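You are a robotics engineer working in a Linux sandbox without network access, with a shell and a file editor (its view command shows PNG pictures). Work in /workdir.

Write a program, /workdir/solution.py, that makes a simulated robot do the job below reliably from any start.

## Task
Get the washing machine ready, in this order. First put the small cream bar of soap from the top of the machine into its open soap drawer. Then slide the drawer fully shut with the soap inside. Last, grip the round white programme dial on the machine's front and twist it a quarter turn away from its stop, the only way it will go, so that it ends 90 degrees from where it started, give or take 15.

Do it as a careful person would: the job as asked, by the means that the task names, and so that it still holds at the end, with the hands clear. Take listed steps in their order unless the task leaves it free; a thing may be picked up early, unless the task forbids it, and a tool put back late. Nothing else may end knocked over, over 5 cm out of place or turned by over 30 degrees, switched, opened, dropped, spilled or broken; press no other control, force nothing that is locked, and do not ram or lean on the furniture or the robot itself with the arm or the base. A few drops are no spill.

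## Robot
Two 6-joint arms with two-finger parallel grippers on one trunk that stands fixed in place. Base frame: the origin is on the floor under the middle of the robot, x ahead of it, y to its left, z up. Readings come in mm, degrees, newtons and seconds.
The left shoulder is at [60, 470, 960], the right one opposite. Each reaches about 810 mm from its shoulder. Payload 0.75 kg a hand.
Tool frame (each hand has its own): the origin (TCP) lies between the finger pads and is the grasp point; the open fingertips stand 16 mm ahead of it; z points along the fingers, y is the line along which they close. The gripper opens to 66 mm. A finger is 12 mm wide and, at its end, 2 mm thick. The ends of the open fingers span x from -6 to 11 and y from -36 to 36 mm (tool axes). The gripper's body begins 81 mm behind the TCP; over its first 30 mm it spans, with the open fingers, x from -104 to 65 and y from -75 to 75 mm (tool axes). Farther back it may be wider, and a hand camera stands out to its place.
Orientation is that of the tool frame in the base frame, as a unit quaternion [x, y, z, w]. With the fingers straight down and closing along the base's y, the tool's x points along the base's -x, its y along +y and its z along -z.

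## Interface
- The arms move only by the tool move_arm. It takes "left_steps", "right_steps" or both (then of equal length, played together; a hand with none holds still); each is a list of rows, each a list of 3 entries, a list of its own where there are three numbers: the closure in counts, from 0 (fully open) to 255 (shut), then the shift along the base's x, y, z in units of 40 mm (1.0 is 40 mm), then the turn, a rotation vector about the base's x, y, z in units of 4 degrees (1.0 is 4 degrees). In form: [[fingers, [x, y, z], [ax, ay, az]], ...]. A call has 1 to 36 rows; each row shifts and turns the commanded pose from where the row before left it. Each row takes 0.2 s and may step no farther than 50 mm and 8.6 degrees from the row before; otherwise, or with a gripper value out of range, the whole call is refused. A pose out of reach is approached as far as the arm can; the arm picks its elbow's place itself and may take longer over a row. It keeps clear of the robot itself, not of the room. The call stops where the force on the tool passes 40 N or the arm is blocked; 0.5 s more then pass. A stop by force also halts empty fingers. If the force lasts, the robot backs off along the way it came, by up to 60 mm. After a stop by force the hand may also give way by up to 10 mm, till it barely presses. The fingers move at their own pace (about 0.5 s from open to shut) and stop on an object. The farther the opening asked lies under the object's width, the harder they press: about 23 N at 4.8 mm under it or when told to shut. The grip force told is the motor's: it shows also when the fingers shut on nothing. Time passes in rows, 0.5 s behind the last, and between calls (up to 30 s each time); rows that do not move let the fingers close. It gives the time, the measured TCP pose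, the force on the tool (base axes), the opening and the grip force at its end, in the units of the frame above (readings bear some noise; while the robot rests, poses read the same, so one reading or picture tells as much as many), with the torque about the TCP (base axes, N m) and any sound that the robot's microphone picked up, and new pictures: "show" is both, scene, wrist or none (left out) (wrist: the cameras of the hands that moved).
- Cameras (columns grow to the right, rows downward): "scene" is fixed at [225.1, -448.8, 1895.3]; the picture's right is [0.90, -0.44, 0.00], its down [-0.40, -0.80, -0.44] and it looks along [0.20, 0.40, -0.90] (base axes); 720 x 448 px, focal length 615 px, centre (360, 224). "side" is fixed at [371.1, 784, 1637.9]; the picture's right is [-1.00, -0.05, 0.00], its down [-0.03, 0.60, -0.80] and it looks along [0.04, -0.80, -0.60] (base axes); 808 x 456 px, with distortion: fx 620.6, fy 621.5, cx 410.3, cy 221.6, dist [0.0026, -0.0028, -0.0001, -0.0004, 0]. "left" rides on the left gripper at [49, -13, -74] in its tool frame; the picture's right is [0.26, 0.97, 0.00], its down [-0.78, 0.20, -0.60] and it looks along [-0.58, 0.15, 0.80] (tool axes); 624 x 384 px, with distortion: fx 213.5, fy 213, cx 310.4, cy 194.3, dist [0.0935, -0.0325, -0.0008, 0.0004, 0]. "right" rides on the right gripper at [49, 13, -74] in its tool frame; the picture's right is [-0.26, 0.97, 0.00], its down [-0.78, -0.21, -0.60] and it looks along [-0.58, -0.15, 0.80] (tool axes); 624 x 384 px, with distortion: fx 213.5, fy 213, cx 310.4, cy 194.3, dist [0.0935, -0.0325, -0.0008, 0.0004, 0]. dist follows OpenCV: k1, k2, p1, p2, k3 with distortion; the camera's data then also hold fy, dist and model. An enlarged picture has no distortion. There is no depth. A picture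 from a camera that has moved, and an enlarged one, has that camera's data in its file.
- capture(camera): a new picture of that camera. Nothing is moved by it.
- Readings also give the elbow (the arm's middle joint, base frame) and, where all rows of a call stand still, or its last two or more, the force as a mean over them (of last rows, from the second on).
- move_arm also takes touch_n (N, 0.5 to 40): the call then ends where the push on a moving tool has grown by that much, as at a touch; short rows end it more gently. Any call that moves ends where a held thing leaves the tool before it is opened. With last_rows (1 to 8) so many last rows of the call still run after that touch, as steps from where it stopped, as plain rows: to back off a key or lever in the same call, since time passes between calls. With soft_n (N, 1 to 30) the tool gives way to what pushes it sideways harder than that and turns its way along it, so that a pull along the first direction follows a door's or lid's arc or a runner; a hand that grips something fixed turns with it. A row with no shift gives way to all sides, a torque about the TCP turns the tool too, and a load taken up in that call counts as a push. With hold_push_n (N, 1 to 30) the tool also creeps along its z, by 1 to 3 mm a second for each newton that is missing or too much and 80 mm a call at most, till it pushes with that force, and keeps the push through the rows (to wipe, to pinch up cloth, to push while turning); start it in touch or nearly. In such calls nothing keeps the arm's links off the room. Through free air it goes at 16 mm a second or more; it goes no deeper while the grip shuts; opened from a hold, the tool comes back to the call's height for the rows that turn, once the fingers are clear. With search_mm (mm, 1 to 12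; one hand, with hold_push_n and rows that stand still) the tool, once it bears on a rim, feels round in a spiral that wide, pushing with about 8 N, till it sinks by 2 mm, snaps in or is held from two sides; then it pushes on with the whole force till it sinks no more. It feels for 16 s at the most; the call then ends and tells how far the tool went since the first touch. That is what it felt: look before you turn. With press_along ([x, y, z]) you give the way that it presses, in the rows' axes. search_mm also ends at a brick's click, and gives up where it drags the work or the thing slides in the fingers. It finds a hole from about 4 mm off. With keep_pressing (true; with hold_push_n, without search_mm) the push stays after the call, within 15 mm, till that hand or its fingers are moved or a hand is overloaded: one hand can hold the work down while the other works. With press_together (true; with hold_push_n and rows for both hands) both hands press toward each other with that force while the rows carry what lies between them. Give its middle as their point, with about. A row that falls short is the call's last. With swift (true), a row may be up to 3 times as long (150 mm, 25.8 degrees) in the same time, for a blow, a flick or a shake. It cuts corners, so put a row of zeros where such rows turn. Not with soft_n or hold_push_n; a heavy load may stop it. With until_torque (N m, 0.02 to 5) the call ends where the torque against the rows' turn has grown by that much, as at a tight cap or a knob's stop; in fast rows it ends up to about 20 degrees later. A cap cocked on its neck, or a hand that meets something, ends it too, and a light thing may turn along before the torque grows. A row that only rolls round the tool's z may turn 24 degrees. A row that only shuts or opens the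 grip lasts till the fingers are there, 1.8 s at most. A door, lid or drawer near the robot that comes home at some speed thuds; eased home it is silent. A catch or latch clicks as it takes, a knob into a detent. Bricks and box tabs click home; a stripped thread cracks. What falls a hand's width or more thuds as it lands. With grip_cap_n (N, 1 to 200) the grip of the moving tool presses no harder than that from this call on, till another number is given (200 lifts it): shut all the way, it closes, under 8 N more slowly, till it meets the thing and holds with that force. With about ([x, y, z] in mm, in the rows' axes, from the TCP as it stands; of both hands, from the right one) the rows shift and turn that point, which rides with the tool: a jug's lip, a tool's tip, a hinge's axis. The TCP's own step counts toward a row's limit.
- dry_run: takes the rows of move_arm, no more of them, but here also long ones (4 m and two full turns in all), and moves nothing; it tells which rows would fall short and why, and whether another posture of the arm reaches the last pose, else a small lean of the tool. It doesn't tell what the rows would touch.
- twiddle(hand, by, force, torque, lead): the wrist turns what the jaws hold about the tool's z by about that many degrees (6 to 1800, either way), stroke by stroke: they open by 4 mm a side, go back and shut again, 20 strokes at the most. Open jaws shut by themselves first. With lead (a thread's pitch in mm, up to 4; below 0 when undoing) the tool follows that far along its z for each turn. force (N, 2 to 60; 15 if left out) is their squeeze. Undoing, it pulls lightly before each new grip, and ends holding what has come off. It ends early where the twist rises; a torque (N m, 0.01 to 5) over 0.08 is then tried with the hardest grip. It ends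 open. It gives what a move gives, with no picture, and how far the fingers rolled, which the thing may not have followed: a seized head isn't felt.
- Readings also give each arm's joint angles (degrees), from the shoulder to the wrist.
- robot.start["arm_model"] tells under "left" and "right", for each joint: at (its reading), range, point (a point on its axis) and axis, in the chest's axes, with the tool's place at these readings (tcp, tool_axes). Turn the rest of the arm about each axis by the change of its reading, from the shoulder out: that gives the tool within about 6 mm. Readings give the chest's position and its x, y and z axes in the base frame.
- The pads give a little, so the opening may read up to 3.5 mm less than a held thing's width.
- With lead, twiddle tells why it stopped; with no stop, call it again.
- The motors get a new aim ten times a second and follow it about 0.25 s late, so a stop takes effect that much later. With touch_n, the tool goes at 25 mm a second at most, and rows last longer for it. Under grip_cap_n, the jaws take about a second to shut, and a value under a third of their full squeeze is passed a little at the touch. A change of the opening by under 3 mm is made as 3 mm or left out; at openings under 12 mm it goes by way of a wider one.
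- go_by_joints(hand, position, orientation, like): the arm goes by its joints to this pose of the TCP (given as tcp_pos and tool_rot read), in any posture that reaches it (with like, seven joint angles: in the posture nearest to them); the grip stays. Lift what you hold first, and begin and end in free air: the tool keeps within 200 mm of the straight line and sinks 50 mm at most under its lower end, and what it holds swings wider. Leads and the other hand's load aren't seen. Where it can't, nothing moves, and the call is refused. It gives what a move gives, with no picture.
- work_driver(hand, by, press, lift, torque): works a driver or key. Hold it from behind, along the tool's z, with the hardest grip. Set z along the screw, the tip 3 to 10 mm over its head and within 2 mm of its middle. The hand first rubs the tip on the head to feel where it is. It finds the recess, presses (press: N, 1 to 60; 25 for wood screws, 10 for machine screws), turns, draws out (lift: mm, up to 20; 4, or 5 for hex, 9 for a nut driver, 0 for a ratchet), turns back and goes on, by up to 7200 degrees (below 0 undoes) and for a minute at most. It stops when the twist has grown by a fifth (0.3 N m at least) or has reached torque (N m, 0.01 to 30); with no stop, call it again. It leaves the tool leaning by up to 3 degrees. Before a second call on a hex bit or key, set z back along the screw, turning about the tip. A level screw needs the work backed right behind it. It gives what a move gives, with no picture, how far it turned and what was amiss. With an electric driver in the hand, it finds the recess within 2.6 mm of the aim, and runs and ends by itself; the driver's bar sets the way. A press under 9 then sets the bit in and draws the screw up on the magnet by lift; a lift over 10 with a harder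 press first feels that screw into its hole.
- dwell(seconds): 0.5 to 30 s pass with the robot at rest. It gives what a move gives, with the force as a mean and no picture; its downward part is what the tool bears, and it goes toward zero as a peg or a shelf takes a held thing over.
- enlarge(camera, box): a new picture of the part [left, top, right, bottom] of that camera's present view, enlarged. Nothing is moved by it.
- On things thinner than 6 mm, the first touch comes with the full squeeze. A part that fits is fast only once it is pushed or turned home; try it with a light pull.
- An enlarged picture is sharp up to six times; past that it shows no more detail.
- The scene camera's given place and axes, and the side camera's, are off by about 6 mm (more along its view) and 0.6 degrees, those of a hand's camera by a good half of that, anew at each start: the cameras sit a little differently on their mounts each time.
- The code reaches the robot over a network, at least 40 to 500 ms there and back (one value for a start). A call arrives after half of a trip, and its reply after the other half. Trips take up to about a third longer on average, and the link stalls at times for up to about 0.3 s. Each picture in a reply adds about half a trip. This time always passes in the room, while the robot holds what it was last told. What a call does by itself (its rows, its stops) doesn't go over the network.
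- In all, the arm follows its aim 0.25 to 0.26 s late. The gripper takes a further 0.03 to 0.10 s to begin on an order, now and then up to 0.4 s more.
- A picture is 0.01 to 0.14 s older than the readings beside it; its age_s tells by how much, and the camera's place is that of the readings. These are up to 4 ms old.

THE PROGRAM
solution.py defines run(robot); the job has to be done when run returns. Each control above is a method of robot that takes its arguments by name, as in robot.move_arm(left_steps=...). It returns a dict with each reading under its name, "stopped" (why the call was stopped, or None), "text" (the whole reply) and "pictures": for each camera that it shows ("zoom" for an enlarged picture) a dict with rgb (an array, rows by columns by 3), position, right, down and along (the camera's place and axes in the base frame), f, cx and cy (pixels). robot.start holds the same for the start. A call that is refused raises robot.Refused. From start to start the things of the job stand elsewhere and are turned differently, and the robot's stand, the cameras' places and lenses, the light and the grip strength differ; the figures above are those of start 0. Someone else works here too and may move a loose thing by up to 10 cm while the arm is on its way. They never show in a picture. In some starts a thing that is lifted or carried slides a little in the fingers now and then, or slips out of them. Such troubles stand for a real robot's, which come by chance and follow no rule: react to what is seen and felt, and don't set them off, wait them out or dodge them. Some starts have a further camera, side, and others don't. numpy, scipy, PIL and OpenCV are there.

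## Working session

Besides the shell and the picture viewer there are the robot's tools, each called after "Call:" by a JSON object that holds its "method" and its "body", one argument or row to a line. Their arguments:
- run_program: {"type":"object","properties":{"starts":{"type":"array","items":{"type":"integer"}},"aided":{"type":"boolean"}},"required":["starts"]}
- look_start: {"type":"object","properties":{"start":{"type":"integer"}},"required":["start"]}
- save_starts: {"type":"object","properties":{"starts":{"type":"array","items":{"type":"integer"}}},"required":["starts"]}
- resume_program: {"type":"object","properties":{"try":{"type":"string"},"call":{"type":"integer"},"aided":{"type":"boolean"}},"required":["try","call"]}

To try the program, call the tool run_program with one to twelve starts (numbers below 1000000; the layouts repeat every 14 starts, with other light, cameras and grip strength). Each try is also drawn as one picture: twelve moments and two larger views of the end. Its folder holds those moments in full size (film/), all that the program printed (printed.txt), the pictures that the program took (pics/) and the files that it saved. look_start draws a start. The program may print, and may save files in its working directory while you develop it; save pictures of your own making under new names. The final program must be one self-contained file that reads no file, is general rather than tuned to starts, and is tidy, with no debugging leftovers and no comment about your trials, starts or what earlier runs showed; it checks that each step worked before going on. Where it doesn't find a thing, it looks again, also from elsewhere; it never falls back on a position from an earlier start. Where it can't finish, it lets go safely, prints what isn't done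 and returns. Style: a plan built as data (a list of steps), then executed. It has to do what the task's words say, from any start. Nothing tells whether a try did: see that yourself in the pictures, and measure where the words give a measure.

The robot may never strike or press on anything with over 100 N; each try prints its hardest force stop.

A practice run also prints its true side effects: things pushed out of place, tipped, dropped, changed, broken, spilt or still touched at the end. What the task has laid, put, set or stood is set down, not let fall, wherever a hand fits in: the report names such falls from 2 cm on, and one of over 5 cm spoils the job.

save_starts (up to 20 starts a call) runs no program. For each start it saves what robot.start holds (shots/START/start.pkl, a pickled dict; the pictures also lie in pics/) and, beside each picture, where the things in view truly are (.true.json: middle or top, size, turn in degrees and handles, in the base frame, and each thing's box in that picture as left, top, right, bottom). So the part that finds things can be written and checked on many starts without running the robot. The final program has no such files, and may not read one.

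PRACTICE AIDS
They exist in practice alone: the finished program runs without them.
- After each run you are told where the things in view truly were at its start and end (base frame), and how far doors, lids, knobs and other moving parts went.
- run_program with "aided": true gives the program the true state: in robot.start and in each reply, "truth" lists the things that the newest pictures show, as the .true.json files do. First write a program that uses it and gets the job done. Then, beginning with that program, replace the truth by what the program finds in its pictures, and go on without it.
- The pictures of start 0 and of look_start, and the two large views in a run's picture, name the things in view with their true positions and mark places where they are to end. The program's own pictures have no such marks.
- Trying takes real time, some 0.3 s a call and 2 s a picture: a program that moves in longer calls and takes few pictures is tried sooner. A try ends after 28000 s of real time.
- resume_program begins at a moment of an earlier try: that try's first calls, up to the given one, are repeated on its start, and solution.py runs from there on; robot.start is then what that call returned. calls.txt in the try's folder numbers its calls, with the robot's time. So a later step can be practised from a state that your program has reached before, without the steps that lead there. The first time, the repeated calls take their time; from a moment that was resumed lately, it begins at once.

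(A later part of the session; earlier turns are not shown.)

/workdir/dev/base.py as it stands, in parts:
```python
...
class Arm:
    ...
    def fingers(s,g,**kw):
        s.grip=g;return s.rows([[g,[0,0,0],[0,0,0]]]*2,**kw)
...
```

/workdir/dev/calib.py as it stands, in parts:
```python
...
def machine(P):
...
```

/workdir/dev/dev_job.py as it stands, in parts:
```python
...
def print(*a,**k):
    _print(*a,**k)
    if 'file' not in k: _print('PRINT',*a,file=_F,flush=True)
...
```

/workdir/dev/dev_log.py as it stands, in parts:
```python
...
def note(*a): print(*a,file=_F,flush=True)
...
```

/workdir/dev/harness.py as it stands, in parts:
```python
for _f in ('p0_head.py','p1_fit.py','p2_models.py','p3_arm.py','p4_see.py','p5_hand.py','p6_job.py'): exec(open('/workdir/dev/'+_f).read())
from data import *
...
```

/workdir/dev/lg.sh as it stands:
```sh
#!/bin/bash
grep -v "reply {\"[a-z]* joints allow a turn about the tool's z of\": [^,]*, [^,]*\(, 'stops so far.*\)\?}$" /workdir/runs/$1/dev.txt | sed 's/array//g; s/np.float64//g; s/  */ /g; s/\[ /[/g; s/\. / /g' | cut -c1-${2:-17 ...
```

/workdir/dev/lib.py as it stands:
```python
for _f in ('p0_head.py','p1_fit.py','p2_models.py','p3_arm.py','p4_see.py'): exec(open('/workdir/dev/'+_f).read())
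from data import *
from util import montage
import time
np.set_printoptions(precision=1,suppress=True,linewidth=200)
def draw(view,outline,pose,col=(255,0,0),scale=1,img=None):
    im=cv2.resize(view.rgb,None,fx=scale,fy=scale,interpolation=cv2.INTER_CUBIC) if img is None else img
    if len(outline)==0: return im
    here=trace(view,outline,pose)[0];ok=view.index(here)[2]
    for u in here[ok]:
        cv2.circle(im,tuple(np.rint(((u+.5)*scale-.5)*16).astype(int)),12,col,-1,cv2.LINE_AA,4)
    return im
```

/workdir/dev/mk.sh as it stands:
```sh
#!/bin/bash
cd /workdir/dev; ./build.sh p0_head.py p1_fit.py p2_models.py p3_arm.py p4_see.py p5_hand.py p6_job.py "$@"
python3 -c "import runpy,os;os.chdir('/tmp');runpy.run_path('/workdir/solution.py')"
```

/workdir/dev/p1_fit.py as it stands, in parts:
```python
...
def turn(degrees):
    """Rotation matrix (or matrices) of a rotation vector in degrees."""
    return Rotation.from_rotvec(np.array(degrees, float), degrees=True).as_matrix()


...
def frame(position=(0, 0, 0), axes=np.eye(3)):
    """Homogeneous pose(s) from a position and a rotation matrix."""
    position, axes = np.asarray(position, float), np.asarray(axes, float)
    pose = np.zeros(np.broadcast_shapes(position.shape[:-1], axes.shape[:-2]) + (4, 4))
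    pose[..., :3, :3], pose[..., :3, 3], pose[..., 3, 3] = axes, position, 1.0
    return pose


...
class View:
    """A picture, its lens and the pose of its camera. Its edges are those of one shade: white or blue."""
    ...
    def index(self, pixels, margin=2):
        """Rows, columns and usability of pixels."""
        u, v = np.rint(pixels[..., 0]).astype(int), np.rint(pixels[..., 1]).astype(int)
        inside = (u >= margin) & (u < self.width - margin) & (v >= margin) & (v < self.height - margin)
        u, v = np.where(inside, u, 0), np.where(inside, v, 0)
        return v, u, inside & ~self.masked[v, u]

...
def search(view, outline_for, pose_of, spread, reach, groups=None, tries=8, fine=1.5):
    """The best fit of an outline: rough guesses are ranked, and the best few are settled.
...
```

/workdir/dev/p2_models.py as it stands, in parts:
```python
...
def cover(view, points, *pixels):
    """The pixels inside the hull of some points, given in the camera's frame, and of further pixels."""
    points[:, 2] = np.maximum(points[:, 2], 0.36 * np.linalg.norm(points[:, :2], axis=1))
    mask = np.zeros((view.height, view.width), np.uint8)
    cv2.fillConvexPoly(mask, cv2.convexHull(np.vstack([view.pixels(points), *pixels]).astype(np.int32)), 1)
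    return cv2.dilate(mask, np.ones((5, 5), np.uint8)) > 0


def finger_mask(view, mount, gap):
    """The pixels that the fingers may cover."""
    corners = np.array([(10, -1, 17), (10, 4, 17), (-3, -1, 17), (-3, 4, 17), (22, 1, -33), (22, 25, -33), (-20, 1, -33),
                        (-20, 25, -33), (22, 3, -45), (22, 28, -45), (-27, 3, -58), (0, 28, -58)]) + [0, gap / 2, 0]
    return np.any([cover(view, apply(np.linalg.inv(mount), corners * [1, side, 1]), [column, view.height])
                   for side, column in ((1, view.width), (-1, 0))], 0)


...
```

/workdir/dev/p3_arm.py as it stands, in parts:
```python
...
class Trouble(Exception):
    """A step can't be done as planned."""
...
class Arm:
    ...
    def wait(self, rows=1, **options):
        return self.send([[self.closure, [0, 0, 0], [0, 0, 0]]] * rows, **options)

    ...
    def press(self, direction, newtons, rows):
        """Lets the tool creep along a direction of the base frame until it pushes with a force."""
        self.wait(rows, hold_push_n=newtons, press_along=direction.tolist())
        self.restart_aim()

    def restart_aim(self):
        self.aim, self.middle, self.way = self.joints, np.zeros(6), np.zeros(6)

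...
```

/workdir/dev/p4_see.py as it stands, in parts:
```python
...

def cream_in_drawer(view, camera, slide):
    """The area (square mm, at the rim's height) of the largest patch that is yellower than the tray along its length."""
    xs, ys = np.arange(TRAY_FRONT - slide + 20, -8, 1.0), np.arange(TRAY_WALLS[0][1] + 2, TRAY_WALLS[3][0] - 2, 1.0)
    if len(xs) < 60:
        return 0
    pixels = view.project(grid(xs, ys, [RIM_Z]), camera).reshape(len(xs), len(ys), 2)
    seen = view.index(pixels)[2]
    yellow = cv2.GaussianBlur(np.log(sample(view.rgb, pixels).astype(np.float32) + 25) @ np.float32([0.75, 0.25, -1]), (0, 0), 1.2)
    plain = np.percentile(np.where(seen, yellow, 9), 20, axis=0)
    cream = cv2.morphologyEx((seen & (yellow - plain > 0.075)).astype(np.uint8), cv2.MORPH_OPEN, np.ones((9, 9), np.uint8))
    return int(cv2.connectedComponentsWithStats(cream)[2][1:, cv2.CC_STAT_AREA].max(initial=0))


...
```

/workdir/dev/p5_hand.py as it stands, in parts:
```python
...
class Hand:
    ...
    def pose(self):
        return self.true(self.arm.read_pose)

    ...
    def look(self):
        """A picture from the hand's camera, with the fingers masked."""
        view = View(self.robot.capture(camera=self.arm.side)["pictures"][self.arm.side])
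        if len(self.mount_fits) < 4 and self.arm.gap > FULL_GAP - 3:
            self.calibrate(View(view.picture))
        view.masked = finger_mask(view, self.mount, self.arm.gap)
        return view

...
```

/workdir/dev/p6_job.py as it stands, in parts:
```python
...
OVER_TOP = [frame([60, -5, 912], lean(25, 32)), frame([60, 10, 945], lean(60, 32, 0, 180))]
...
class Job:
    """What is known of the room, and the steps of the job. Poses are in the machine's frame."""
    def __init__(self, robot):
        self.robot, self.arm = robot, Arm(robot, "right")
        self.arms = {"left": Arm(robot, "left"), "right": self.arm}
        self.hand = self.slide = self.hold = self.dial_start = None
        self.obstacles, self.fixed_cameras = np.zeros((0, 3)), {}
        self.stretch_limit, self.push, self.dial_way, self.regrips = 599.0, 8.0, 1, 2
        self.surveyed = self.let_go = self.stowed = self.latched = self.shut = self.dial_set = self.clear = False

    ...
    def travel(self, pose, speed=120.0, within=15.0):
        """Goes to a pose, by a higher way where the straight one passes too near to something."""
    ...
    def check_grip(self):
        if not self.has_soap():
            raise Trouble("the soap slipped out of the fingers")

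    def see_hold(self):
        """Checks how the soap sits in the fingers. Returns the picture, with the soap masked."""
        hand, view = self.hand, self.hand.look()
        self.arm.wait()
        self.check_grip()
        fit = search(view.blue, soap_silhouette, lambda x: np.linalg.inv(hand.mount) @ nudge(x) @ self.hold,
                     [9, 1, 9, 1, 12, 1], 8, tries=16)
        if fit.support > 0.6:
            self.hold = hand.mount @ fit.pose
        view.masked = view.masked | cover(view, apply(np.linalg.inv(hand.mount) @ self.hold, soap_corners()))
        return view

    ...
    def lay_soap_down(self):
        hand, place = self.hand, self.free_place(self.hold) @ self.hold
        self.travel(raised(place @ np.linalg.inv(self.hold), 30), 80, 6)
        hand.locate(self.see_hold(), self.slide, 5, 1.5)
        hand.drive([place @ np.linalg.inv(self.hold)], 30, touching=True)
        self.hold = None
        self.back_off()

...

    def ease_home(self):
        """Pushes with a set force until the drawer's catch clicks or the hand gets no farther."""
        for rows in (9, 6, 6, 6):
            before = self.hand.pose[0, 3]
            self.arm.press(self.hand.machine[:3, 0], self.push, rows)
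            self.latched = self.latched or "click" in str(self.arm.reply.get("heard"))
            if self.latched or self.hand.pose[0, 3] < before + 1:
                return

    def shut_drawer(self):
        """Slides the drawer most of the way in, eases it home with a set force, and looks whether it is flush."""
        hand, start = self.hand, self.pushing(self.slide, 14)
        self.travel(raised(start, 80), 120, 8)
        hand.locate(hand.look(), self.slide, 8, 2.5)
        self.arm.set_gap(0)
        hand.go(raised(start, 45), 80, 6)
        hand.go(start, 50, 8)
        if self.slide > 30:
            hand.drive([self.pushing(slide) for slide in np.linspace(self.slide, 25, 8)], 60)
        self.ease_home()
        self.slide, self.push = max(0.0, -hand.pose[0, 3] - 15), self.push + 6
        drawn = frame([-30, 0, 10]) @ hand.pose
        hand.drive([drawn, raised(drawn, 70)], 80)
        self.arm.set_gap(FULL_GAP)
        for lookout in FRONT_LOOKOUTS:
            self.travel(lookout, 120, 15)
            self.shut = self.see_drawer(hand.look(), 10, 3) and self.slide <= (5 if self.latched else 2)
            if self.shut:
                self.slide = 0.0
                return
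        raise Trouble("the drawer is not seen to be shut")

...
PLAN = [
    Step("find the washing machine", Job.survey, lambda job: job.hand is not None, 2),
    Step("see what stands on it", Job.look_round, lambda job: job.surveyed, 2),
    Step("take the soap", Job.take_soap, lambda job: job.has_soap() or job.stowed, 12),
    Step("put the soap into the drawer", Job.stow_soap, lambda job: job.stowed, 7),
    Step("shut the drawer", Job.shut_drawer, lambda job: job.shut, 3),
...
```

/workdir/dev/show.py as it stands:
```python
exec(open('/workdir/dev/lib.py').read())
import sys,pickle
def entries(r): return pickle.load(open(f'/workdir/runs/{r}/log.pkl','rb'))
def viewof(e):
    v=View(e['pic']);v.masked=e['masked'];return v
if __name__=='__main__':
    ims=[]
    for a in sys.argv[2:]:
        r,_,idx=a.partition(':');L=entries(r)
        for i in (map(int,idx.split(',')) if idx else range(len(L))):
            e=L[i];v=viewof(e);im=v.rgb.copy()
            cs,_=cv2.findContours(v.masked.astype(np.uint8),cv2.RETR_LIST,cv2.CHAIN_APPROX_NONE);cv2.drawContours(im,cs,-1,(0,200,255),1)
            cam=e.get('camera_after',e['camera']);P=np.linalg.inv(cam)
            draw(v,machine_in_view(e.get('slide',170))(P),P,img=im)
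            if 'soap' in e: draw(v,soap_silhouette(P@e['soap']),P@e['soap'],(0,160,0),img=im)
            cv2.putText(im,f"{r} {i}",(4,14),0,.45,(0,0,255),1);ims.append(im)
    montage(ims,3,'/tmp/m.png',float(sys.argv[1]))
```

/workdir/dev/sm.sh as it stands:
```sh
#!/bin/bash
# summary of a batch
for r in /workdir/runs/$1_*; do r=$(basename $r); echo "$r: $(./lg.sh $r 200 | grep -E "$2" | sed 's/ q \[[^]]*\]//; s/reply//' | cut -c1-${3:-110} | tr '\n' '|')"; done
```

View /tmp/m.png

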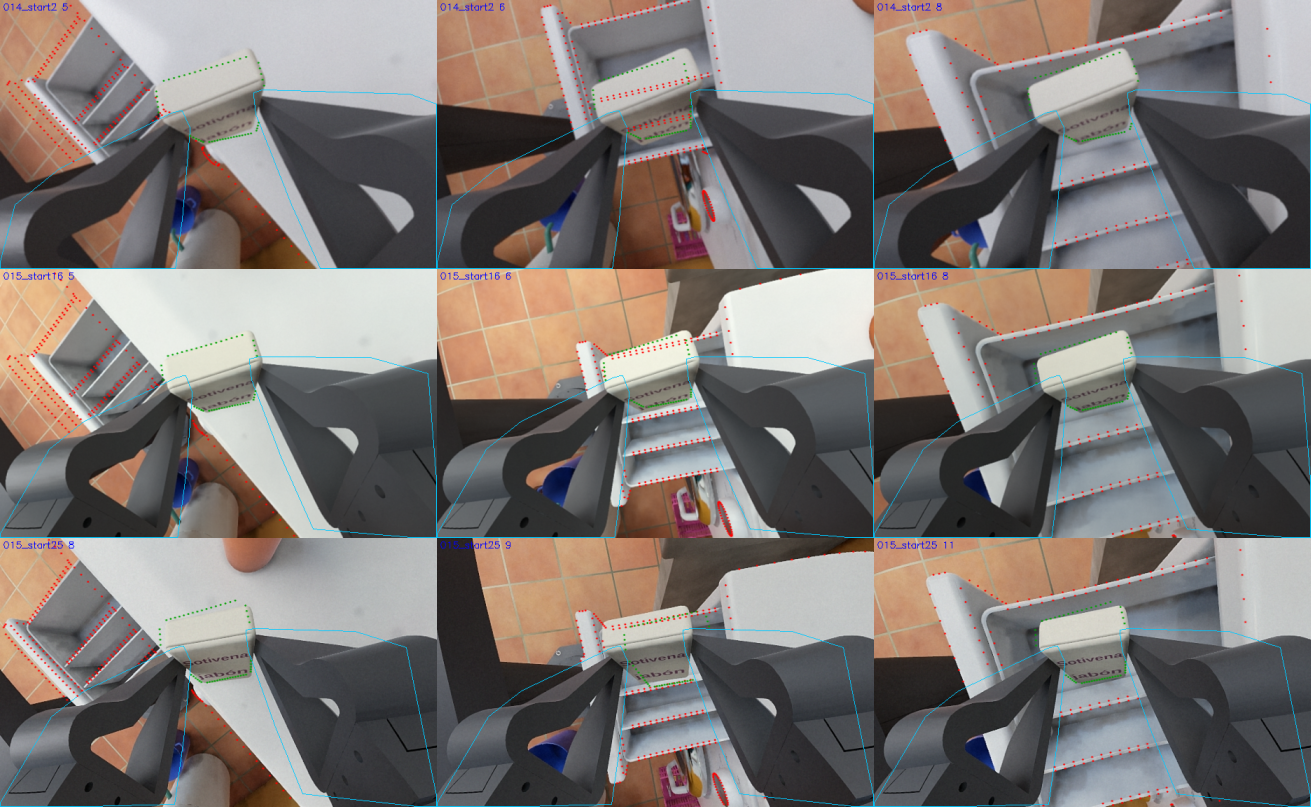

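```bash
cd /workdir/dev && python3 - <<'E'
s=open('p6_job.py').read()
a=s.index('    def see_hold(self):');b=s.index('        view.masked = view.masked | cover(')
s=s[:a]+'''    def see_hold(self, shift=1.5, tilt=2.5):
        """Checks how the soap sits in the fingers. Returns the picture, with the soap masked."""
        hand, view = self.hand, self.hand.look()
        self.arm.wait()
        self.check_grip()
        fit = fit_held_soap(view, np.linalg.inv(hand.mount), self.hold, hand.pose[2, :3], shift, tilt)
        if fit.support > 0.6:
            self.hold = hand.mount @ fit.pose
'''+s[b:]
s=s.replace('''        self.see_hold()
        if self.regrips''','''        self.see_hold(7, 8)
        if self.regrips''')
s=s.replace('''        """Pushes with a set force until the drawer's catch clicks or the hand gets no farther."""
        for rows in (9, 6, 6, 6):
            before = self.hand.pose[0, 3]
            self.arm.press(self.hand.machine[:3, 0], self.push, rows)
            self.latched = self.latched or "click" in str(self.arm.reply.get("heard"))
            if self.latched or self.hand.pose[0, 3] < before + 1:
                return
''','''        """Pushes with a set force, through the click of the drawer's catch, until the hand gets no farther."""
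        for rows in (12, 6, 6, 6, 6):
            before, latched = self.hand.pose[0, 3], self.latched
            self.arm.press(self.hand.machine[:3, 0], self.push, rows)
            self.latched = latched or "click" in str(self.arm.reply.get("heard"))
            if latched or self.hand.pose[0, 3] < before + 1:
                return
''')
open('p6_job.py','w').write(s)
s=open('p4_see.py').read()
s=s.replace('''def cream_in_drawer(''','''def fit_held_soap(view, tool, hold, up, shift, tilt):
    """Fits the soap in the fingers, where it may have sunk under its weight. The tool's pose is in the camera's frame."""
    def pose_of(x):
        return tool @ frame(x[..., :3] + x[..., 6:] * up) @ hold @ frame(axes=turn(x[..., 3:6]))

    return search(view.blue, soap_silhouette, pose_of, [shift, 1, shift, 0.6 * tilt, tilt, 2, 7], 8, tries=16)


def cream_in_drawer(''')
open('p4_see.py','w').write(s)
E
cat > t16.py <<'E'
exec(open('show.py').read().split("if __name__")[0])
import glob,os,re
np.set_printoptions(precision=1,suppress=True,linewidth=200)
for d in sorted(glob.glob('../runs/01[345]_*')):
    r=os.path.basename(d);L=entries(r);txt=open(d+'/dev.txt').read()
    g=re.findall(r'grip \[([^\]]*)\] ang ([\d.]+)',txt)[-1];p=np.array(g[0].split(),float);a=np.radians(float(g[1]))
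    along=np.array([-np.sin(a),0,np.cos(a)]);hold=frame(p,np.column_stack([along,[0,1,0],np.cross(along,[0,1,0])]))
    out=[];first=True
    for e in L:
        if not e['tag'].startswith('see_hold'): continue
        v=View(e['pic']);v.masked=finger_mask(v,e['mount'],e['gap'])
        f=fit_held_soap(v,np.linalg.inv(e['mount']),hold,e['hand'][2,:3],*((7,8) if first else (1.5,2.5)));first=False
        if f.support>0.6: hold=e['mount']@f.pose
        out.append('%5.1f %4.1f a%2.0f r%3.0f s%.2f'%(hold[0,3],hold[2,3],np.degrees(np.arccos(hold[2,0])),np.degrees(np.arcsin(hold[1,2])),f.support))
    print('%-12s'%r,'%5.1f %4.1f a%s'%(p[0],p[2],g[1][:2]),'|',' | '.join(out))
E
python3 t16.py
```

```text
013_start0    -4.9 18.1 a48 |  -5.0 19.2 a49 r -0 s0.91 |  -4.7 18.2 a49 r -0 s0.97 |  -3.7 18.3 a50 r -0 s0.70 |  -4.3 18.5 a49 r -0 s0.86
013_start1    -4.1 16.5 a54 |  -4.9 17.2 a54 r  0 s0.87 |  -4.4 16.6 a54 r  0 s0.95 |  -4.4 16.6 a54 r  0 s0.57 |  -4.4 16.4 a54 r -0 s0.91
013_start8    -4.9 16.0 a50 |  -3.5 15.7 a50 r  0 s0.95 |  -3.6 15.8 a51 r  0 s0.97 |  -3.2 15.8 a51 r  0 s0.61 |  -3.3 15.5 a50 r -0 s0.97
013_start9    -2.9 17.0 a54 |  -2.3 18.6 a52 r -0 s0.90 |  -2.0 18.0 a52 r -0 s0.93 |  -1.3 18.6 a54 r -0 s0.69 |  -4.3 22.9 a52 r -0 s0.90
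014_start10   -3.4 19.4 a51 |  -3.4 20.0 a51 r  3 s0.89 |  -3.4 19.9 a52 r  3 s0.94 |  -3.4 19.9 a52 r  3 s0.55 |  -2.6 20.0 a51 r  2 s0.89
014_start11   -5.4 17.3 a53 |  -4.0 16.2 a53 r  1 s0.86 |  -4.0 16.1 a54 r  1 s0.96 |  -3.3 16.4 a54 r  1 s0.60 |  -3.8 15.9 a53 r  1 s0.90
014_start12   -3.0 17.5 a53 |  -3.2 18.9 a54 r -1 s0.84 |  -2.9 18.6 a54 r -0 s0.96 |  -2.1 19.7 a56 r -1 s0.65 |  -3.0 18.5 a54 r -0 s0.89
014_start13   -3.6 16.1 a47 |  -3.8 17.4 a46 r  0 s0.81 |  -6.0 21.1 a45 r  0 s0.91 |  -5.9 21.2 a45 r -0 s0.86 |  -5.0 22.0 a47 r -0 s0.78
014_start15   -3.2 16.5 a53 |  -3.8 18.4 a53 r  0 s0.86 |  -7.3 24.0 a48 r  0 s0.78 |  -7.3 24.0 a48 r  0 s0.53 |  -8.7 27.8 a50 r  0 s0.85
014_start2     0.5 23.0 a47 |   0.4 22.2 a48 r  7 s0.79 |   0.2 22.2 a49 r  8 s0.92 |   0.2 22.2 a49 r  8 s0.55 |   0.5 22.2 a48 r  8 s0.69
014_start4    -3.2 20.0 a54 |  -5.0 23.1 a55 r -0 s0.90 |  -4.7 22.2 a55 r -0 s0.89 |  -4.7 22.2 a55 r -0 s0.57 |  -6.5 26.3 a54 r  0 s0.86
014_start7    -4.4 16.9 a54 |  -6.0 18.5 a55 r  0 s0.90 |  -5.7 18.3 a54 r  0 s0.98 |  -5.7 18.3 a54 r  0 s0.55 |  -7.0 20.7 a53 r  1 s0.84
015_start16   -3.2 18.3 a47 |  -3.1 18.8 a48 r  4 s0.91 |  -3.1 18.8 a48 r  4 s0.60 |  -2.8 18.2 a47 r  4 s0.68 |  -2.8 18.4 a48 r  4 s0.92
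015_start17   -2.9 17.7 a53 |  -3.5 19.4 a54 r  0 s0.93 |  -3.5 19.4 a54 r  0 s0.60 |  -3.5 19.4 a54 r  0 s0.57 |  -3.2 18.9 a54 r  0 s0.92
015_start18   -5.9 16.9 a54 |  -8.0 19.7 a55 r -1 s0.90 |  -8.2 20.1 a56 r -1 s0.79 |  -6.4 18.7 a56 r -1 s0.77 |  -6.3 18.6 a56 r -1 s0.90
015_start19   -6.2 17.6 a54 |  -9.3 21.4 a56 r  0 s0.92 |  -7.9 20.1 a56 r  0 s0.61 |  -9.4 21.2 a55 r  0 s0.75 |  -8.2 19.8 a55 r -0 s0.88
015_start20   -3.2 18.2 a53 |  -3.9 21.0 a56 r  0 s0.89 |  -8.1 27.7 a53 r -0 s0.83 |  -7.4 28.7 a55 r -0 s0.79 |  -7.8 28.7 a55 r -0 s0.76
015_start21   -5.4 16.0 a54 |  -8.0 19.2 a56 r  0 s0.90 |  -6.4 17.6 a57 r -0 s0.63 |  -6.4 17.8 a56 r -0 s0.73 |  -6.8 16.8 a55 r -0 s0.93
015_start22   -5.1 17.6 a54 |  -5.3 19.8 a55 r  0 s0.94 |  -5.3 19.8 a55 r  0 s0.55 |  -5.3 19.8 a55 r  0 s0.56 |  -5.2 20.0 a56 r  0 s0.63
015_start23   -4.3 16.7 a51 |  -6.1 18.5 a52 r -0 s0.92 |  -5.9 17.3 a52 r  0 s0.68 |  -5.5 17.4 a51 r -0 s0.74 |  -5.4 17.6 a52 r -0 s0.90
015_start24   -1.0 19.9 a48 |   1.2 23.9 a43 r  0 s0.91 |   1.2 23.9 a43 r  0 s0.58 |   1.2 23.9 a43 r  0 s0.52 |  -0.3 25.2 a45 r  0 s0.80
015_start25   -4.7 19.6 a54 |  -5.7 22.0 a55 r -4 s0.91 |  -4.4 20.7 a55 r -4 s0.62 |  -4.1 20.7 a55 r -4 s0.61 |  -5.2 21.3 a54 r -4 s0.88
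015_start26   -3.2 18.3 a53 |  -5.9 20.9 a56 r -0 s0.90 |  -5.9 20.9 a56 r -0 s0.55 |  -5.9 20.9 a56 r -0 s0.57 |  -5.7 20.6 a56 r -0 s0.90
015_start27   -1.5 17.1 a48 |  -1.8 17.1 a48 r  0 s0.96 |  -1.3 16.4 a48 r  0 s0.78 |  -1.1 16.4 a49 r  1 s0.64 |  -1.0 16.5 a49 r  1 s0.94
```

```bash
cd /workdir/dev && sed -i 's/0.6 \* tilt, tilt, 2, 7\]/0.6 * tilt, tilt, 2, 10]/' p4_see.py && sed -i 's/shift=1.5, tilt=2.5/shift=2.5, tilt=3.0/' p6_job.py && sed -i 's/(1.5,2.5)/(2.5,3)/' t16.py && python3 t16.py | grep "start15\|start22\|start20\|start4\|start7\|start25\|start9"; ./lg.sh 014_start15 | grep "^ hold"; ./lg.sh 015_start20 | grep "^ hold"
```

```text
013_start9    -2.9 17.0 a54 |  -2.3 18.6 a52 r -0 s0.92 |  -2.0 18.0 a52 r -0 s0.93 |  -1.4 18.7 a54 r -0 s0.69 |  -4.3 22.8 a52 r -0 s0.90
014_start15   -3.2 16.5 a53 |  -5.2 21.6 a54 r  0 s0.85 | -10.0 29.6 a51 r -0 s0.87 |  -7.8 29.0 a52 r -0 s0.68 |  -8.8 28.2 a50 r -0 s0.88
014_start4    -3.2 20.0 a54 |  -5.0 23.1 a55 r -0 s0.90 |  -4.0 20.6 a54 r -1 s0.94 |  -4.0 20.6 a54 r -1 s0.57 |  -5.3 23.4 a52 r -0 s0.84
014_start7    -4.4 16.9 a54 |  -6.0 18.5 a55 r  0 s0.90 |  -5.7 18.3 a54 r  0 s0.98 |  -5.7 18.3 a54 r  0 s0.59 |  -7.0 20.7 a53 r  1 s0.84
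015_start20   -3.2 18.2 a53 |  -4.0 21.1 a56 r  0 s0.89 |  -8.1 27.7 a53 r -0 s0.84 |  -7.4 28.8 a55 r -0 s0.80 |  -7.8 28.7 a55 r -0 s0.77
015_start22   -5.1 17.6 a54 |  -5.3 19.8 a55 r  0 s0.94 |  -5.3 19.8 a55 r  0 s0.57 |  -5.3 19.8 a55 r  0 s0.56 |  -5.2 20.1 a56 r  0 s0.64
015_start25   -4.7 19.6 a54 |  -5.7 22.0 a55 r -4 s0.91 |  -4.3 20.8 a55 r -4 s0.63 |  -4.0 20.8 a56 r -4 s0.61 |  -5.2 21.2 a54 r -4 s0.88
 hold [-3.8 -0.2 18.4] sup 0.86 ang 52.5 soap est [48 20.3 924.9] true (([51., 17., 929.]), 59.0, 67)
 hold [-9 -0.1 27.6] sup 0.89 ang 49.7 soap est [-69.5 136.4 885.7] true (([-66., 136., 890.]), 89.0, 73)
 hold [-7.8 -0.1 29.3] sup 0.72 ang 52.5 soap est [-82.7 224 875.7] true (([-80., 226., 877.]), -89.0, 72)
 hold [-9.9 0 30.4] sup 0.88 ang 50.9 soap est [-77.9 220.9 815.3] true (([-77., 223., 817.]), -90.0, 67)
 hold [-3.5 0.6 19.9] sup 0.87 ang 55.0 soap est [65.5 16.9 923.9] true (([65., 17., 927.]), 60.0, 64)
 hold [-8.1 0.1 27.8] sup 0.83 ang 52.6 soap est [-80.7 212.8 886.6] true (([-78., 213., 888.]), -90.0, 68)
 hold [-7.5 0.2 29 ] sup 0.81 ang 55.1 soap est [-79.7 225.3 876.3] true (([-80., 225., 876.]), 89.0, 69)
 hold [-7.8 0.1 28.6] sup 0.77 ang 54.5 soap est [-80.8 219.9 815.4] true (([-81., 220., 815.]), -90.0, 63)
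```

```bash
cd /workdir/dev && cat > x4.py <<'E'

_takes,_fetches,_ct2=takes,fetches,Job.choose_touch
def _forced(self,soap):
    global takes,fetches
    self.n_ct=getattr(self,'n_ct',0)+1
    if self.n_ct<=2:
        takes=fetches=lambda:[]
        try: return _ct2(self,soap)
        except Trouble: note('  no swing')
        finally: takes,fetches=_takes,_fetches
    return _ct2(self,soap)
Job.choose_touch=_forced
_stow=Job.stow_soap
def _stow2(self):
    if self.regrips==2:
        for pose in OVER_TOP: self.travel(pose,120,20)
        self.see_hold(7,8);self.regrips-=1;self.lay_soap_down();raise Trouble('forced regrip')
    _stow(self)
PLAN[3]=PLAN[3]._replace(act=_stow2)
E
./mk.sh dev_log.py dev_job.py x4.py
```

```text
(no output)
```

Call:
{"method": "run_program", "body": {
  "starts": [8,2,10],
  "aided": true
}}

```text
start 8: the program ran to its end; ended at 230 s after 100 calls; force stops 0; side effects: none; picture: runs/016_start8/film.png
truly, at the start (base frame, mm): guest soap middle [623.0, -332.0, 860.0], turned -16.0 degrees; washing machine soap drawer middle [387.0, 16.0, 770.0], slid to 170.0 (shut 0.0, open 200.0); washing machine program dial middle [466.0, -165.0, 776.0], turned to 0.0 degrees (shut 0.0, open 315.0); washing machine power button middle [474.0, -320.0, 760.0], slid to -0.0 (shut 0.0, open 2.0); washing powder cup middle [635.0, -63.0, 905.0], turned -90.0 degrees; washing machine start button middle [474.0, -425.0, 760.0], slid to -0.0 (shut 0.0, open 2.0)
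truly, at the end (base frame, mm): guest soap middle [566.0, 59.0, 751.0], turned 178.0 degrees; washing machine soap drawer middle [557.0, 16.0, 770.0], slid to -0.0 (shut 0.0, open 200.0); washing machine program dial middle [466.0, -165.0, 776.0], turned to 89.3 degrees (shut 0.0, open 315.0); washing machine power button middle [474.0, -320.0, 760.0], slid to -0.0 (shut 0.0, open 2.0); washing powder cup middle [635.0, -63.0, 905.0], turned -90.0 degrees; washing machine start button middle [474.0, -425.0, 760.0], slid to -0.0 (shut 0.0, open 2.0)
truly, parts that move: washing machine soap drawer slides from 0 (shut) to 200 (open) mm: 170 at the start, -0 to 173.1 on the way, -0 at the end; washing machine program dial turns from 0 (shut) to 315 (open) degrees: 0 at the start, 0 to 94 on the way, 89.3 at the end; washing machine power button slides from 0 (shut) to 2 (open) mm: -0 at the start, -0 to -0 on the way, -0 at the end; washing machine start button slides from 0 (shut) to 2 (open) mm: -0 at the start, -0 to -0 on the way, -0 at the end; washing machine door turns from 0 (shut) to 130 (open) degrees: 0 at the start, 0 to 0 on the way, 0 at the end
put the soap into the drawer: forced regrip
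The soap is in the drawer, the drawer is shut and the dial is turned.

start 2: the program ran to its end; ended at 260 s after 110 calls; force stops 2, the hardest at 40 N; side effects: none; picture: runs/016_start2/film.png
truly, at the start (base frame, mm): guest soap middle [661.0, -287.0, 860.0], turned 44.0 degrees; washing machine soap drawer middle [487.0, -35.0, 770.0], slid to 170.0 (shut 0.0, open 200.0); washing machine program dial middle [566.0, -215.0, 776.0], turned to 0.0 degrees (shut 0.0, open 315.0); washing machine power button middle [574.0, -370.0, 760.0], slid to -0.0 (shut 0.0, open 2.0)
truly, at the end (base frame, mm): guest soap middle [669.0, 9.0, 751.0], turned 1.0 degrees; washing machine soap drawer middle [657.0, -35.0, 770.0], slid to -0.0 (shut 0.0, open 200.0); washing machine program dial middle [566.0, -215.0, 776.0], turned to 90.0 degrees (shut 0.0, open 315.0); washing machine power button middle [574.0, -370.0, 760.0], slid to -0.0 (shut 0.0, open 2.0); washing machine start button middle [574.0, -475.0, 760.0], slid to -0.0 (shut 0.0, open 2.0); washing powder cup middle [735.0, 5.0, 905.0], turned -90.0 degrees
truly, parts that move: washing machine soap drawer slides from 0 (shut) to 200 (open) mm: 170 at the start, -0 to 170 on the way, -0 at the end; washing machine program dial turns from 0 (shut) to 315 (open) degrees: 0 at the start, 0 to 91.6 on the way, 90 at the end; washing machine power button slides from 0 (shut) to 2 (open) mm: -0 at the start, -0 to -0 on the way, -0 at the end; washing machine start button slides from 0 (shut) to 2 (open) mm: -0 at the start, -0 to -0 on the way, -0 at the end; washing machine door turns from 0 (shut) to 130 (open) degrees: 0 at the start, 0 to 0 on the way, 0 at the end
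put the soap into the drawer: forced regrip
take the soap: the soap is no longer seen where it lay
The soap is in the drawer, the drawer is shut and the dial is turned.

start 10: the program ran to its end; ended at 201 s after 96 calls; force stops 0; side effects: none; picture: runs/016_start10/film.png
truly, at the start (base frame, mm): guest soap middle [612.0, -296.0, 860.0], turned 39.0 degrees; washing machine soap drawer middle [437.0, 16.0, 770.0], slid to 170.0 (shut 0.0, open 200.0); washing machine program dial middle [516.0, -165.0, 776.0], turned to 0.0 degrees (shut 0.0, open 315.0); washing powder cup middle [556.0, 10.0, 905.0], turned -90.0 degrees
truly, at the end (base frame, mm): guest soap middle [618.0, 58.0, 751.0], turned -4.0 degrees; washing machine soap drawer middle [607.0, 16.0, 770.0], slid to -0.0 (shut 0.0, open 200.0); washing machine program dial middle [516.0, -165.0, 776.0], turned to 90.6 degrees (shut 0.0, open 315.0); washing machine power button middle [524.0, -320.0, 760.0], slid to -0.0 (shut 0.0, open 2.0); washing powder cup middle [556.0, 10.0, 905.0], turned -90.0 degrees; washing machine start button middle [524.0, -425.0, 760.0], slid to -0.0 (shut 0.0, open 2.0)
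truly, parts that move: washing machine soap drawer slides from 0 (shut) to 200 (open) mm: 170 at the start, -0 to 170 on the way, -0 at the end; washing machine program dial turns from 0 (shut) to 315 (open) degrees: 0 at the start, 0 to 90.9 on the way, 90.6 at the end; washing machine power button slides from 0 (shut) to 2 (open) mm: -0 at the start, -0 to -0 on the way, -0 at the end; washing machine start button slides from 0 (shut) to 2 (open) mm: -0 at the start, -0 to -0 on the way, -0 at the end; washing machine door turns from 0 (shut) to 130 (open) degrees: 0 at the start, 0 to 0 on the way, 0 at the end
put the soap into the drawer: forced regrip
The soap is in the drawer, the drawer is shut and the dial is turned.
```

```bash
cd /workdir/dev && ./lg.sh 016_start2 190 | grep -v "^look\|^ locate" | sed -n '/take the soap/,/shut the/p' | head -64; for r in 016_start8 016_start10; do ./lg.sh $r | grep "touch\|swing\|^ spot\|^==" | head -16; done
```

```text
== take the soap
 drive [-60 -30 1020.] err [-1.2 0.8 4.2] 0.6 deg q [29 19 73 -6 72 12.] F [17 11 4.] st 521 t 21.0 
 spot (([87.9, -72.3]), (-45.7), ([1.3, -0.1, -0.3])) lastfit 0.39 n 81 true (([85., -72., 860.]), -46.0, 0)
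 touch swing pitch 38 skew 90 d 642 rel -63 st 507 room 197
 drive [30.1 -166.3 974.3] err [-0.6 0.6 -6.7] 1.3 deg q [1 23 84 33 49 -64.] F [2 0 6.] st 487 t 28.1 
 spot (([90.5, -71.3]), (-45.3), ([1.7, 3.3, -3 ])) lastfit 0.97 n 80 true (([85., -72., 860.]), -46.0, 0)
 touch swing pitch 38 skew 70 d 645 rel -63 st 499 room 183
 drive [48.8 -132.7 913.3] err [-3 3.3 -0.4] 0.9 deg q [11 27 88 13 30 -29.] F [2 -1 5.] st 478 t 32.3 
 drive [48.8 -132.7 913.3] err [0.8 0.4 1.4] 0.3 deg q [11 27 87 11 31 -26.] F [-16 -4 -1.] st 478 t 33.8 
 spot (([85.7, -68.3]), (-44.9), ([-3.5, -0.3, 0.6])) lastfit 0.94 n 60 true (([85., -72., 860.]), -46.0, 0)
 drive [71.2 -117.5 875.5] err [0.7 3.3 0.8] 0.5 deg q [12 35 81 13 29 -27.] F [-11 -4 3.] st 494 t 39.8 
 drive [71.2 -117.5 875.5] err [-0.2 -2.4 -3.1] 0.2 deg q [12 35 82 12 28 -27.] F [19 4 -4.] st 494 t 41.3 
 drive [71.2 -117.5 875.5] err [-1.8 -0.2 -2.1] 0.8 deg q [12 35 82 12 29 -27.] F [-3 -1 -7.] st 494 t 42.7 
 drive [107.9 -80.7 875.5] err [2.4 -1.6 11.1] 1.6 deg q [15 42 66 7 34 -19.] F [-20 -6 6.] st 538 t 45.2 
 drive [87.1 -92.6 952.4] err [1.3 -0.5 0 ] 0.3 deg q [14 33 70 6 40 -19.] F [21 6 -2.] st 527 t 47.5 
== take the soap
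 drive [-60 -30 1020.] err [2 -0.1 3.4] 1.0 deg q [30 22 66 -8 79 12.] F [2 0 -8.] st 536 t 51.8 
 spot (([107.6, -55.3]), (-43.2), ([1.5, -0.1, -0.3])) lastfit 0.37 n 86 true (([104., -56., 860.]), -44.0, 0)
 touch take pitch 42 skew 4 d 666 rel -61 st 582 room 130
 drive [43.6 -2.2 967.4] err [-3 1.8 -4.4] 0.7 deg q [38 47 47 -45 76 86.] F [-20 -15 -2.] st 580 t 58.5 
 spot (([106 , -50.5]), (-42.9), ([-4.9, -0.4, -2.1])) lastfit 0.95 n 70 true (([104., -56., 860.]), -44.0, 0)
 touch take pitch 43 skew 9 d 666 rel -62 st 578 room 132
 drive [67.4 -21.3 910.4] err [1.8 0.6 0.1] 0.1 deg q [34 50 49 -44 67 89.] F [4 4 5.] st 571 t 62.1 
 spot (([105.3, -49.8]), (-42.5), ([1.4, 0.1, 0.3])) lastfit 0.95 n 65 true (([104., -56., 860.]), -44.0, 0)
 drive [93.5 -39 875.1] err [1.6 0.6 5 ] 0.8 deg q [31 55 47 -45 63 89.] F [-12 -6 3.] st 576 t 65.9 
 drive [93.5 -39 875.1] err [-0.4 0.3 -1.5] 1.1 deg q [31 54 48 -45 62 89.] F [21 14 5.] st 576 t 67.4 
 spot (([104.3, -48 ]), (-41.4), ([-0.3, -0 , 0.2])) lastfit 0.79 n 56 true (([104., -56., 860.]), -44.0, 0)
 grip [-3.3 0 19.2] ang 48.2 gap 48.6 32.9
 drive [80.6 -31.7 901.9] err [-3.2 0.4 -5 ] 1.2 deg q [32 51 49 -43 66 87.] F [12 7 -7.] st 572 t 73.7 
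== put the soap into the drawer
 drive [60 -5 912.] err [2.1 0.2 6.7] 1.1 deg q [23 38 65 1 44 -6.] F [23 11 -2.] st 539 t 78.0 
 drive [60 10 945.] err [0 0.7 -2.7] 1.1 deg q [19 46 44 21 67 131.] F [-26 -8 -6.] st 579 t 84.3 
 hold [-3.5 0.2 18.5] sup 0.85 ang 48.2 soap est [63.8 16.1 924.2] true (([64., 17., 932.]), 68.0, 72)
 drive [55.1 -11.3 901.4] err [-3.4 -0.7 -3.5] 0.9 deg q [28 34 80 -29 28 48.] F [11 5 -6.] st 503 t 91.9 
 hold [-3.7 0.2 18.8] sup 0.88 ang 48.6 soap est [66.6 -10.3 886.7] true (([70., -19., 887.]), -3.0, 1)
 drive [54.8 -11.3 871.6] err [-0.7 0.2 0.4] 0.2 deg q [28 37 80 -33 26 52.] F [-12 -8 3.] st 499 t 97.0 
 drive [27.6 -13.8 937 ] err [-0.2 -0.5 3 ] 0.1 deg q [29 27 84 -29 32 48.] F [-0 -1 -8.] st 488 t 101.4 
PRINT put the soap into the drawer: forced regrip
== FAILED put the soap into the drawer
== back off
== take the soap
 drive [-60 -30 1020.] err [1.9 -0.2 3.2] 0.3 deg q [28 21 68 -5 77 11.] F [4 2 -4.] st 530 t 105.5 
 spot (([73.6, -19.7]), (-4.1), ([-0 , 0 , -0.1])) lastfit 0.41 n 83 true (([73., -20., 860.]), -4.0, 0)
 touch take pitch 36 skew 0 d 646 rel -26 st 518 room 165
 drive [-1 -14.4 972.4] err [-3.1 0.2 -0.7] 0.6 deg q [33 23 83 -31 46 50.] F [2 1 5.] st 495 t 110.8 
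 spot (([74.3, -11.1]), (-2.8), ([-5.7, 0.5, -2.4])) lastfit 0.97 n 74 true (([73., -20., 860.]), -4.0, 0)
 touch take pitch 36 skew 0 d 650 rel -26 st 529 room 159
 drive [30.2 -9 910.3] err [1 1.6 -2.4] 0.3 deg q [31 34 75 -30 43 47.] F [-16 -10 0.] st 513 t 114.7 
 spot None lastfit 0.00 n 68 true (([115., -102., 860.]), -4.0, 0)
PRINT take the soap: the soap is no longer seen where it lay
== FAILED take the soap
== back off
 drive [8.2 -6.3 975.4] err [-1.6 0.4 1.7] 0.5 deg q [33 26 75 -26 51 43.] F [1 -1 -8.] st 514 t 120.3 
== take the soap
 drive [-60 -30 1020.] err [2 -2.2 1.1] 0.7 deg q [28 22 67 -5 78 11.] F [-0 1 -8.] st 534 t 122.6 
 spot (([118., -102.]), (-2.8), ([0.3, -0 , -0.1])) lastfit 0.98 n 52 true (([115., -102., 860.]), -4.0, 0)
 touch take pitch 36 skew 0 d 663 rel -17 st 532 room 154
 drive [43.4 -98.3 972.4] err [-2.1 1.3 -1.2] 0.4 deg q [21 25 80 -22 42 32.] F [2 3 5.] st 503 t 127.5 
 spot (([113.4, -97.1]), (-2.8), ([-5.5, 0.4, -1.7])) lastfit 0.97 n 72 true (([115., -102., 860.]), -4.0, 0)
 touch take pitch 36 skew 0 d 660 rel -17 st 535 room 161
 drive [69.3 -95 910.3] err [-2.2 0.8 -1.2] 0.4 deg q [20 34 75 -21 40 32.] F [-17 -5 1.] st 517 t 131.0 
 spot (([111.7, -96.7]), (-2.4), ([2.5, -0.2, 0.4])) lastfit 0.97 n 69 true (([115., -102., 860.]), -4.0, 0)
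 drive [95.7 -96 871.5] err [1.5 -2.3 -1.1] 0.8 deg q [19 42 68 -22 37 30.] F [-18 -5 3.] st 532 t 135.2 
 spot (([110.1, -96.1]), (-1.4), ([0.9, -0.1, 0.3])) lastfit 0.77 n 57 true (([115., -102., 860.]), -4.0, 0)
== find the washing machine
== see what stands on it
== take the soap
 spot None lastfit 0.53 n 22 true (([147., -167., 860.]), 74.0, 0)
 spot (([146.5, -167.8]), (74.9), ([0., 0., 0.])) lastfit 0.35 n 80 true (([147., -167., 860.]), 74.0, 0)
 touch swing pitch 30 skew -90 d 585 rel 60 st 498 room 116
 spot (([149.7, -171.1]), (73.0), ([-1.4, -1 , -2.2])) lastfit 0.97 n 84 true (([147., -167., 860.]), 74.0, 0)
 touch swing pitch 30 skew -90 d 587 rel 59 st 509 room 114
 spot (([146.4, -170.2]), (73.1), ([0.5, -0.2, -0.2])) lastfit 0.98 n 74 true (([147., -167., 860.]), 74.0, 0)
== take the soap
 spot None lastfit 0.24 n 42 true (([174., -182., 860.]), 44.0, 0)
 spot (([173 , -182.5]), (44.5), ([0., 0., 0.])) lastfit 0.94 n 88 true (([174., -182., 860.]), 44.0, 0)
 touch take pitch 36 skew 0 d 608 rel 32 st 517 room 115
 spot (([172.8, -177.8]), (44.6), ([-2.5, 0.3, 0.6])) lastfit 0.96 n 73 true (([174., -182., 860.]), 44.0, 0)
 touch take pitch 36 skew 0 d 608 rel 32 st 516 room 116
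 spot (([171.7, -179.7]), (44.4), ([1.5, -0.2, 0.2])) lastfit 0.96 n 71 true (([174., -182., 860.]), 44.0, 0)
== find the washing machine
== see what stands on it
== take the soap
 spot (([87.2, -132.3]), (-50.0), ([0.2, -0 , -0 ])) lastfit 0.97 n 42 true (([86., -131., 860.]), -51.0, 0)
 touch swing pitch 30 skew 90 d 591 rel -66 st 484 room 204
 spot (([89.3, -125.3]), (-49.6), ([-3.6, 1.2, -1.9])) lastfit 0.96 n 77 true (([86., -131., 860.]), -51.0, 0)
 touch swing pitch 30 skew 90 d 595 rel -67 st 495 room 203
 spot (([85.6, -127.1]), (-49.6), ([1.8, 0.1, 0.1])) lastfit 0.98 n 65 true (([86., -131., 860.]), -51.0, 0)
== take the soap
 spot (([106.9, -107.2]), (-19.8), ([0., -0., -0.])) lastfit 0.99 n 40 true (([105., -106., 860.]), -20.0, 0)
 touch take pitch 36 skew 0 d 618 rel -38 st 520 room 142
 spot (([104.3, -109.1]), (-20.7), ([-1.2, -0.2, -0.9])) lastfit 0.97 n 73 true (([105., -106., 860.]), -20.0, 0)
 touch take pitch 36 skew 0 d 614 rel -39 st 521 room 143
 spot (([102.5, -107.9]), (-20.9), ([1.2, 0.1, 0.4])) lastfit 0.94 n 69 true (([105., -106., 860.]), -20.0, 0)
 spot (([101.4, -107.7]), (-21.5), ([0.3, 0.2, 0.2])) lastfit 0.79 n 59 true (([105., -106., 860.]), -20.0, 0)
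== put the soap into the drawer
```

```bash
cd /workdir/dev && ./lg.sh 016_start2 190 | grep -v "^look\|^ locate" | grep -B3 -A3 "passed its limit" | cut -c1-170; ./sm.sh 016 "^ press|heard': 'click'" 70
```

```text
 drive [-199 140 851.] err [-2 -0 -1.7] 0.2 deg q [54 35 80 -7 60 44.] F [-2 -2 3.] st 503 t 190.6 
 drive [-199 140 806.] err [1.8 -0.7 0.4] 0.5 deg q [54 39 80 -7 55 44.] F [1 4 5.] st 497 t 192.9 
 drive [-40 140 806.] err [-5.6 2 -5.9] 1.0 deg q [51 49 88 -111 34 132.] F [-10 -8 7.] st 477 t 198.8 
 reply {'heard': 'click', 'stopped in row 11 (right hand)': 'the force on the tool passed its limit at 40 N (the readings are from after the stop); the commanded pose is 
 press 8.0 tcp [546.4 -60.1 802.1] F [1.7 4.1 0.1] t 201.7
 reply {'stopped in row 5 (right hand)': 'the force on the tool passed its limit at 40 N (the readings are from after the stop); the commanded pose is now the measured on
 press 8.0 tcp [547.4 -59.4 801.9] F [3.2 6.8 -1.8] t 203.4
 drive [-57.8 145.8 882.1] err [-0.3 1.7 -4.8] 1.0 deg q [52 38 90 -96 33 116.] F [8 12 -9.] st 466 t 206.0 
 drive [-70 60 930.] err [1.7 -3.4 2.1] 1.6 deg q [37 24 84 -6 45 7.] F [-0 1 -9.] st 483 t 212.8 
016_start10:  press 8.0 tcp [506.6 -21.3 803.2] F [-12.2 -13 6.5] t 150.8|  {'heard': 'click'}| press 8.0 tcp [514.7 -19.9 803.8] F [-23.6 -21 11.3] t 152.6| press 8.0 tcp [515 -18.2 802.8] F [-28.4 -22.4 12.7] t 154.4|
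016_start2:   {'heard': 'click', 'stopped in row 11 (right hand)': 'the force on t| press 8.0 tcp [546.4 -60.1 802.1] F [1.7 4.1 0.1] t 201.7| press 8.0 tcp [547.4 -59.4 801.9] F [3.2 6.8 -1.8] t 203.4|
016_start8:  press 8.0 tcp [464.6 -26.6 806 ] F [-11.1 -13.9 6.6] t 174.1|  {'heard': 'click'}| press 8.0 tcp [469.1 -25.6 806.2] F [-20 -17.9 9.7] t 176.1| press 8.0 tcp [469.2 -25.4 806.1] F [-18.1 -15.7 9.9] t 178.0|
```

```bash
cd /workdir/dev && python3 - <<'E'
s=open('p6_job.py').read()
a=s.index('    def ease_home(self):');b=s.index('    def shut_drawer(self):')
s=s[:a]+'''    def ease_home(self):
        """Pushes with a set force until the drawer's catch clicks or the hand gets no farther, then seats it lightly."""
        inward = self.hand.machine[:3, 0]
        for rows in (9, 5, 5, 5, 5, 5):
            before, reply = self.hand.pose[0, 3], self.arm.press(inward, self.push, rows)
            self.latched = self.latched or "click" in str(reply.get("heard"))
            if reply["stopped"]:
                return
            if self.latched or self.hand.pose[0, 3] < before + 1:
                break
        self.arm.press(inward, 0.5 * self.push, 4)

'''+s[b:]
s=s.replace("599.0, 8.0, 1, 2","599.0, 6.0, 1, 2")
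open('p6_job.py','w').write(s)
s=open('p3_arm.py').read()
s=s.replace('''        self.wait(rows, hold_push_n=newtons, press_along=direction.tolist())
        self.restart_aim()
''','''        self.wait(rows, hold_push_n=newtons, press_along=direction.tolist())
        self.restart_aim()
        return self.reply
''')
open('p3_arm.py','w').write(s)
E
./mk.sh dev_log.py dev_job.py
```

```text
(no output)
```

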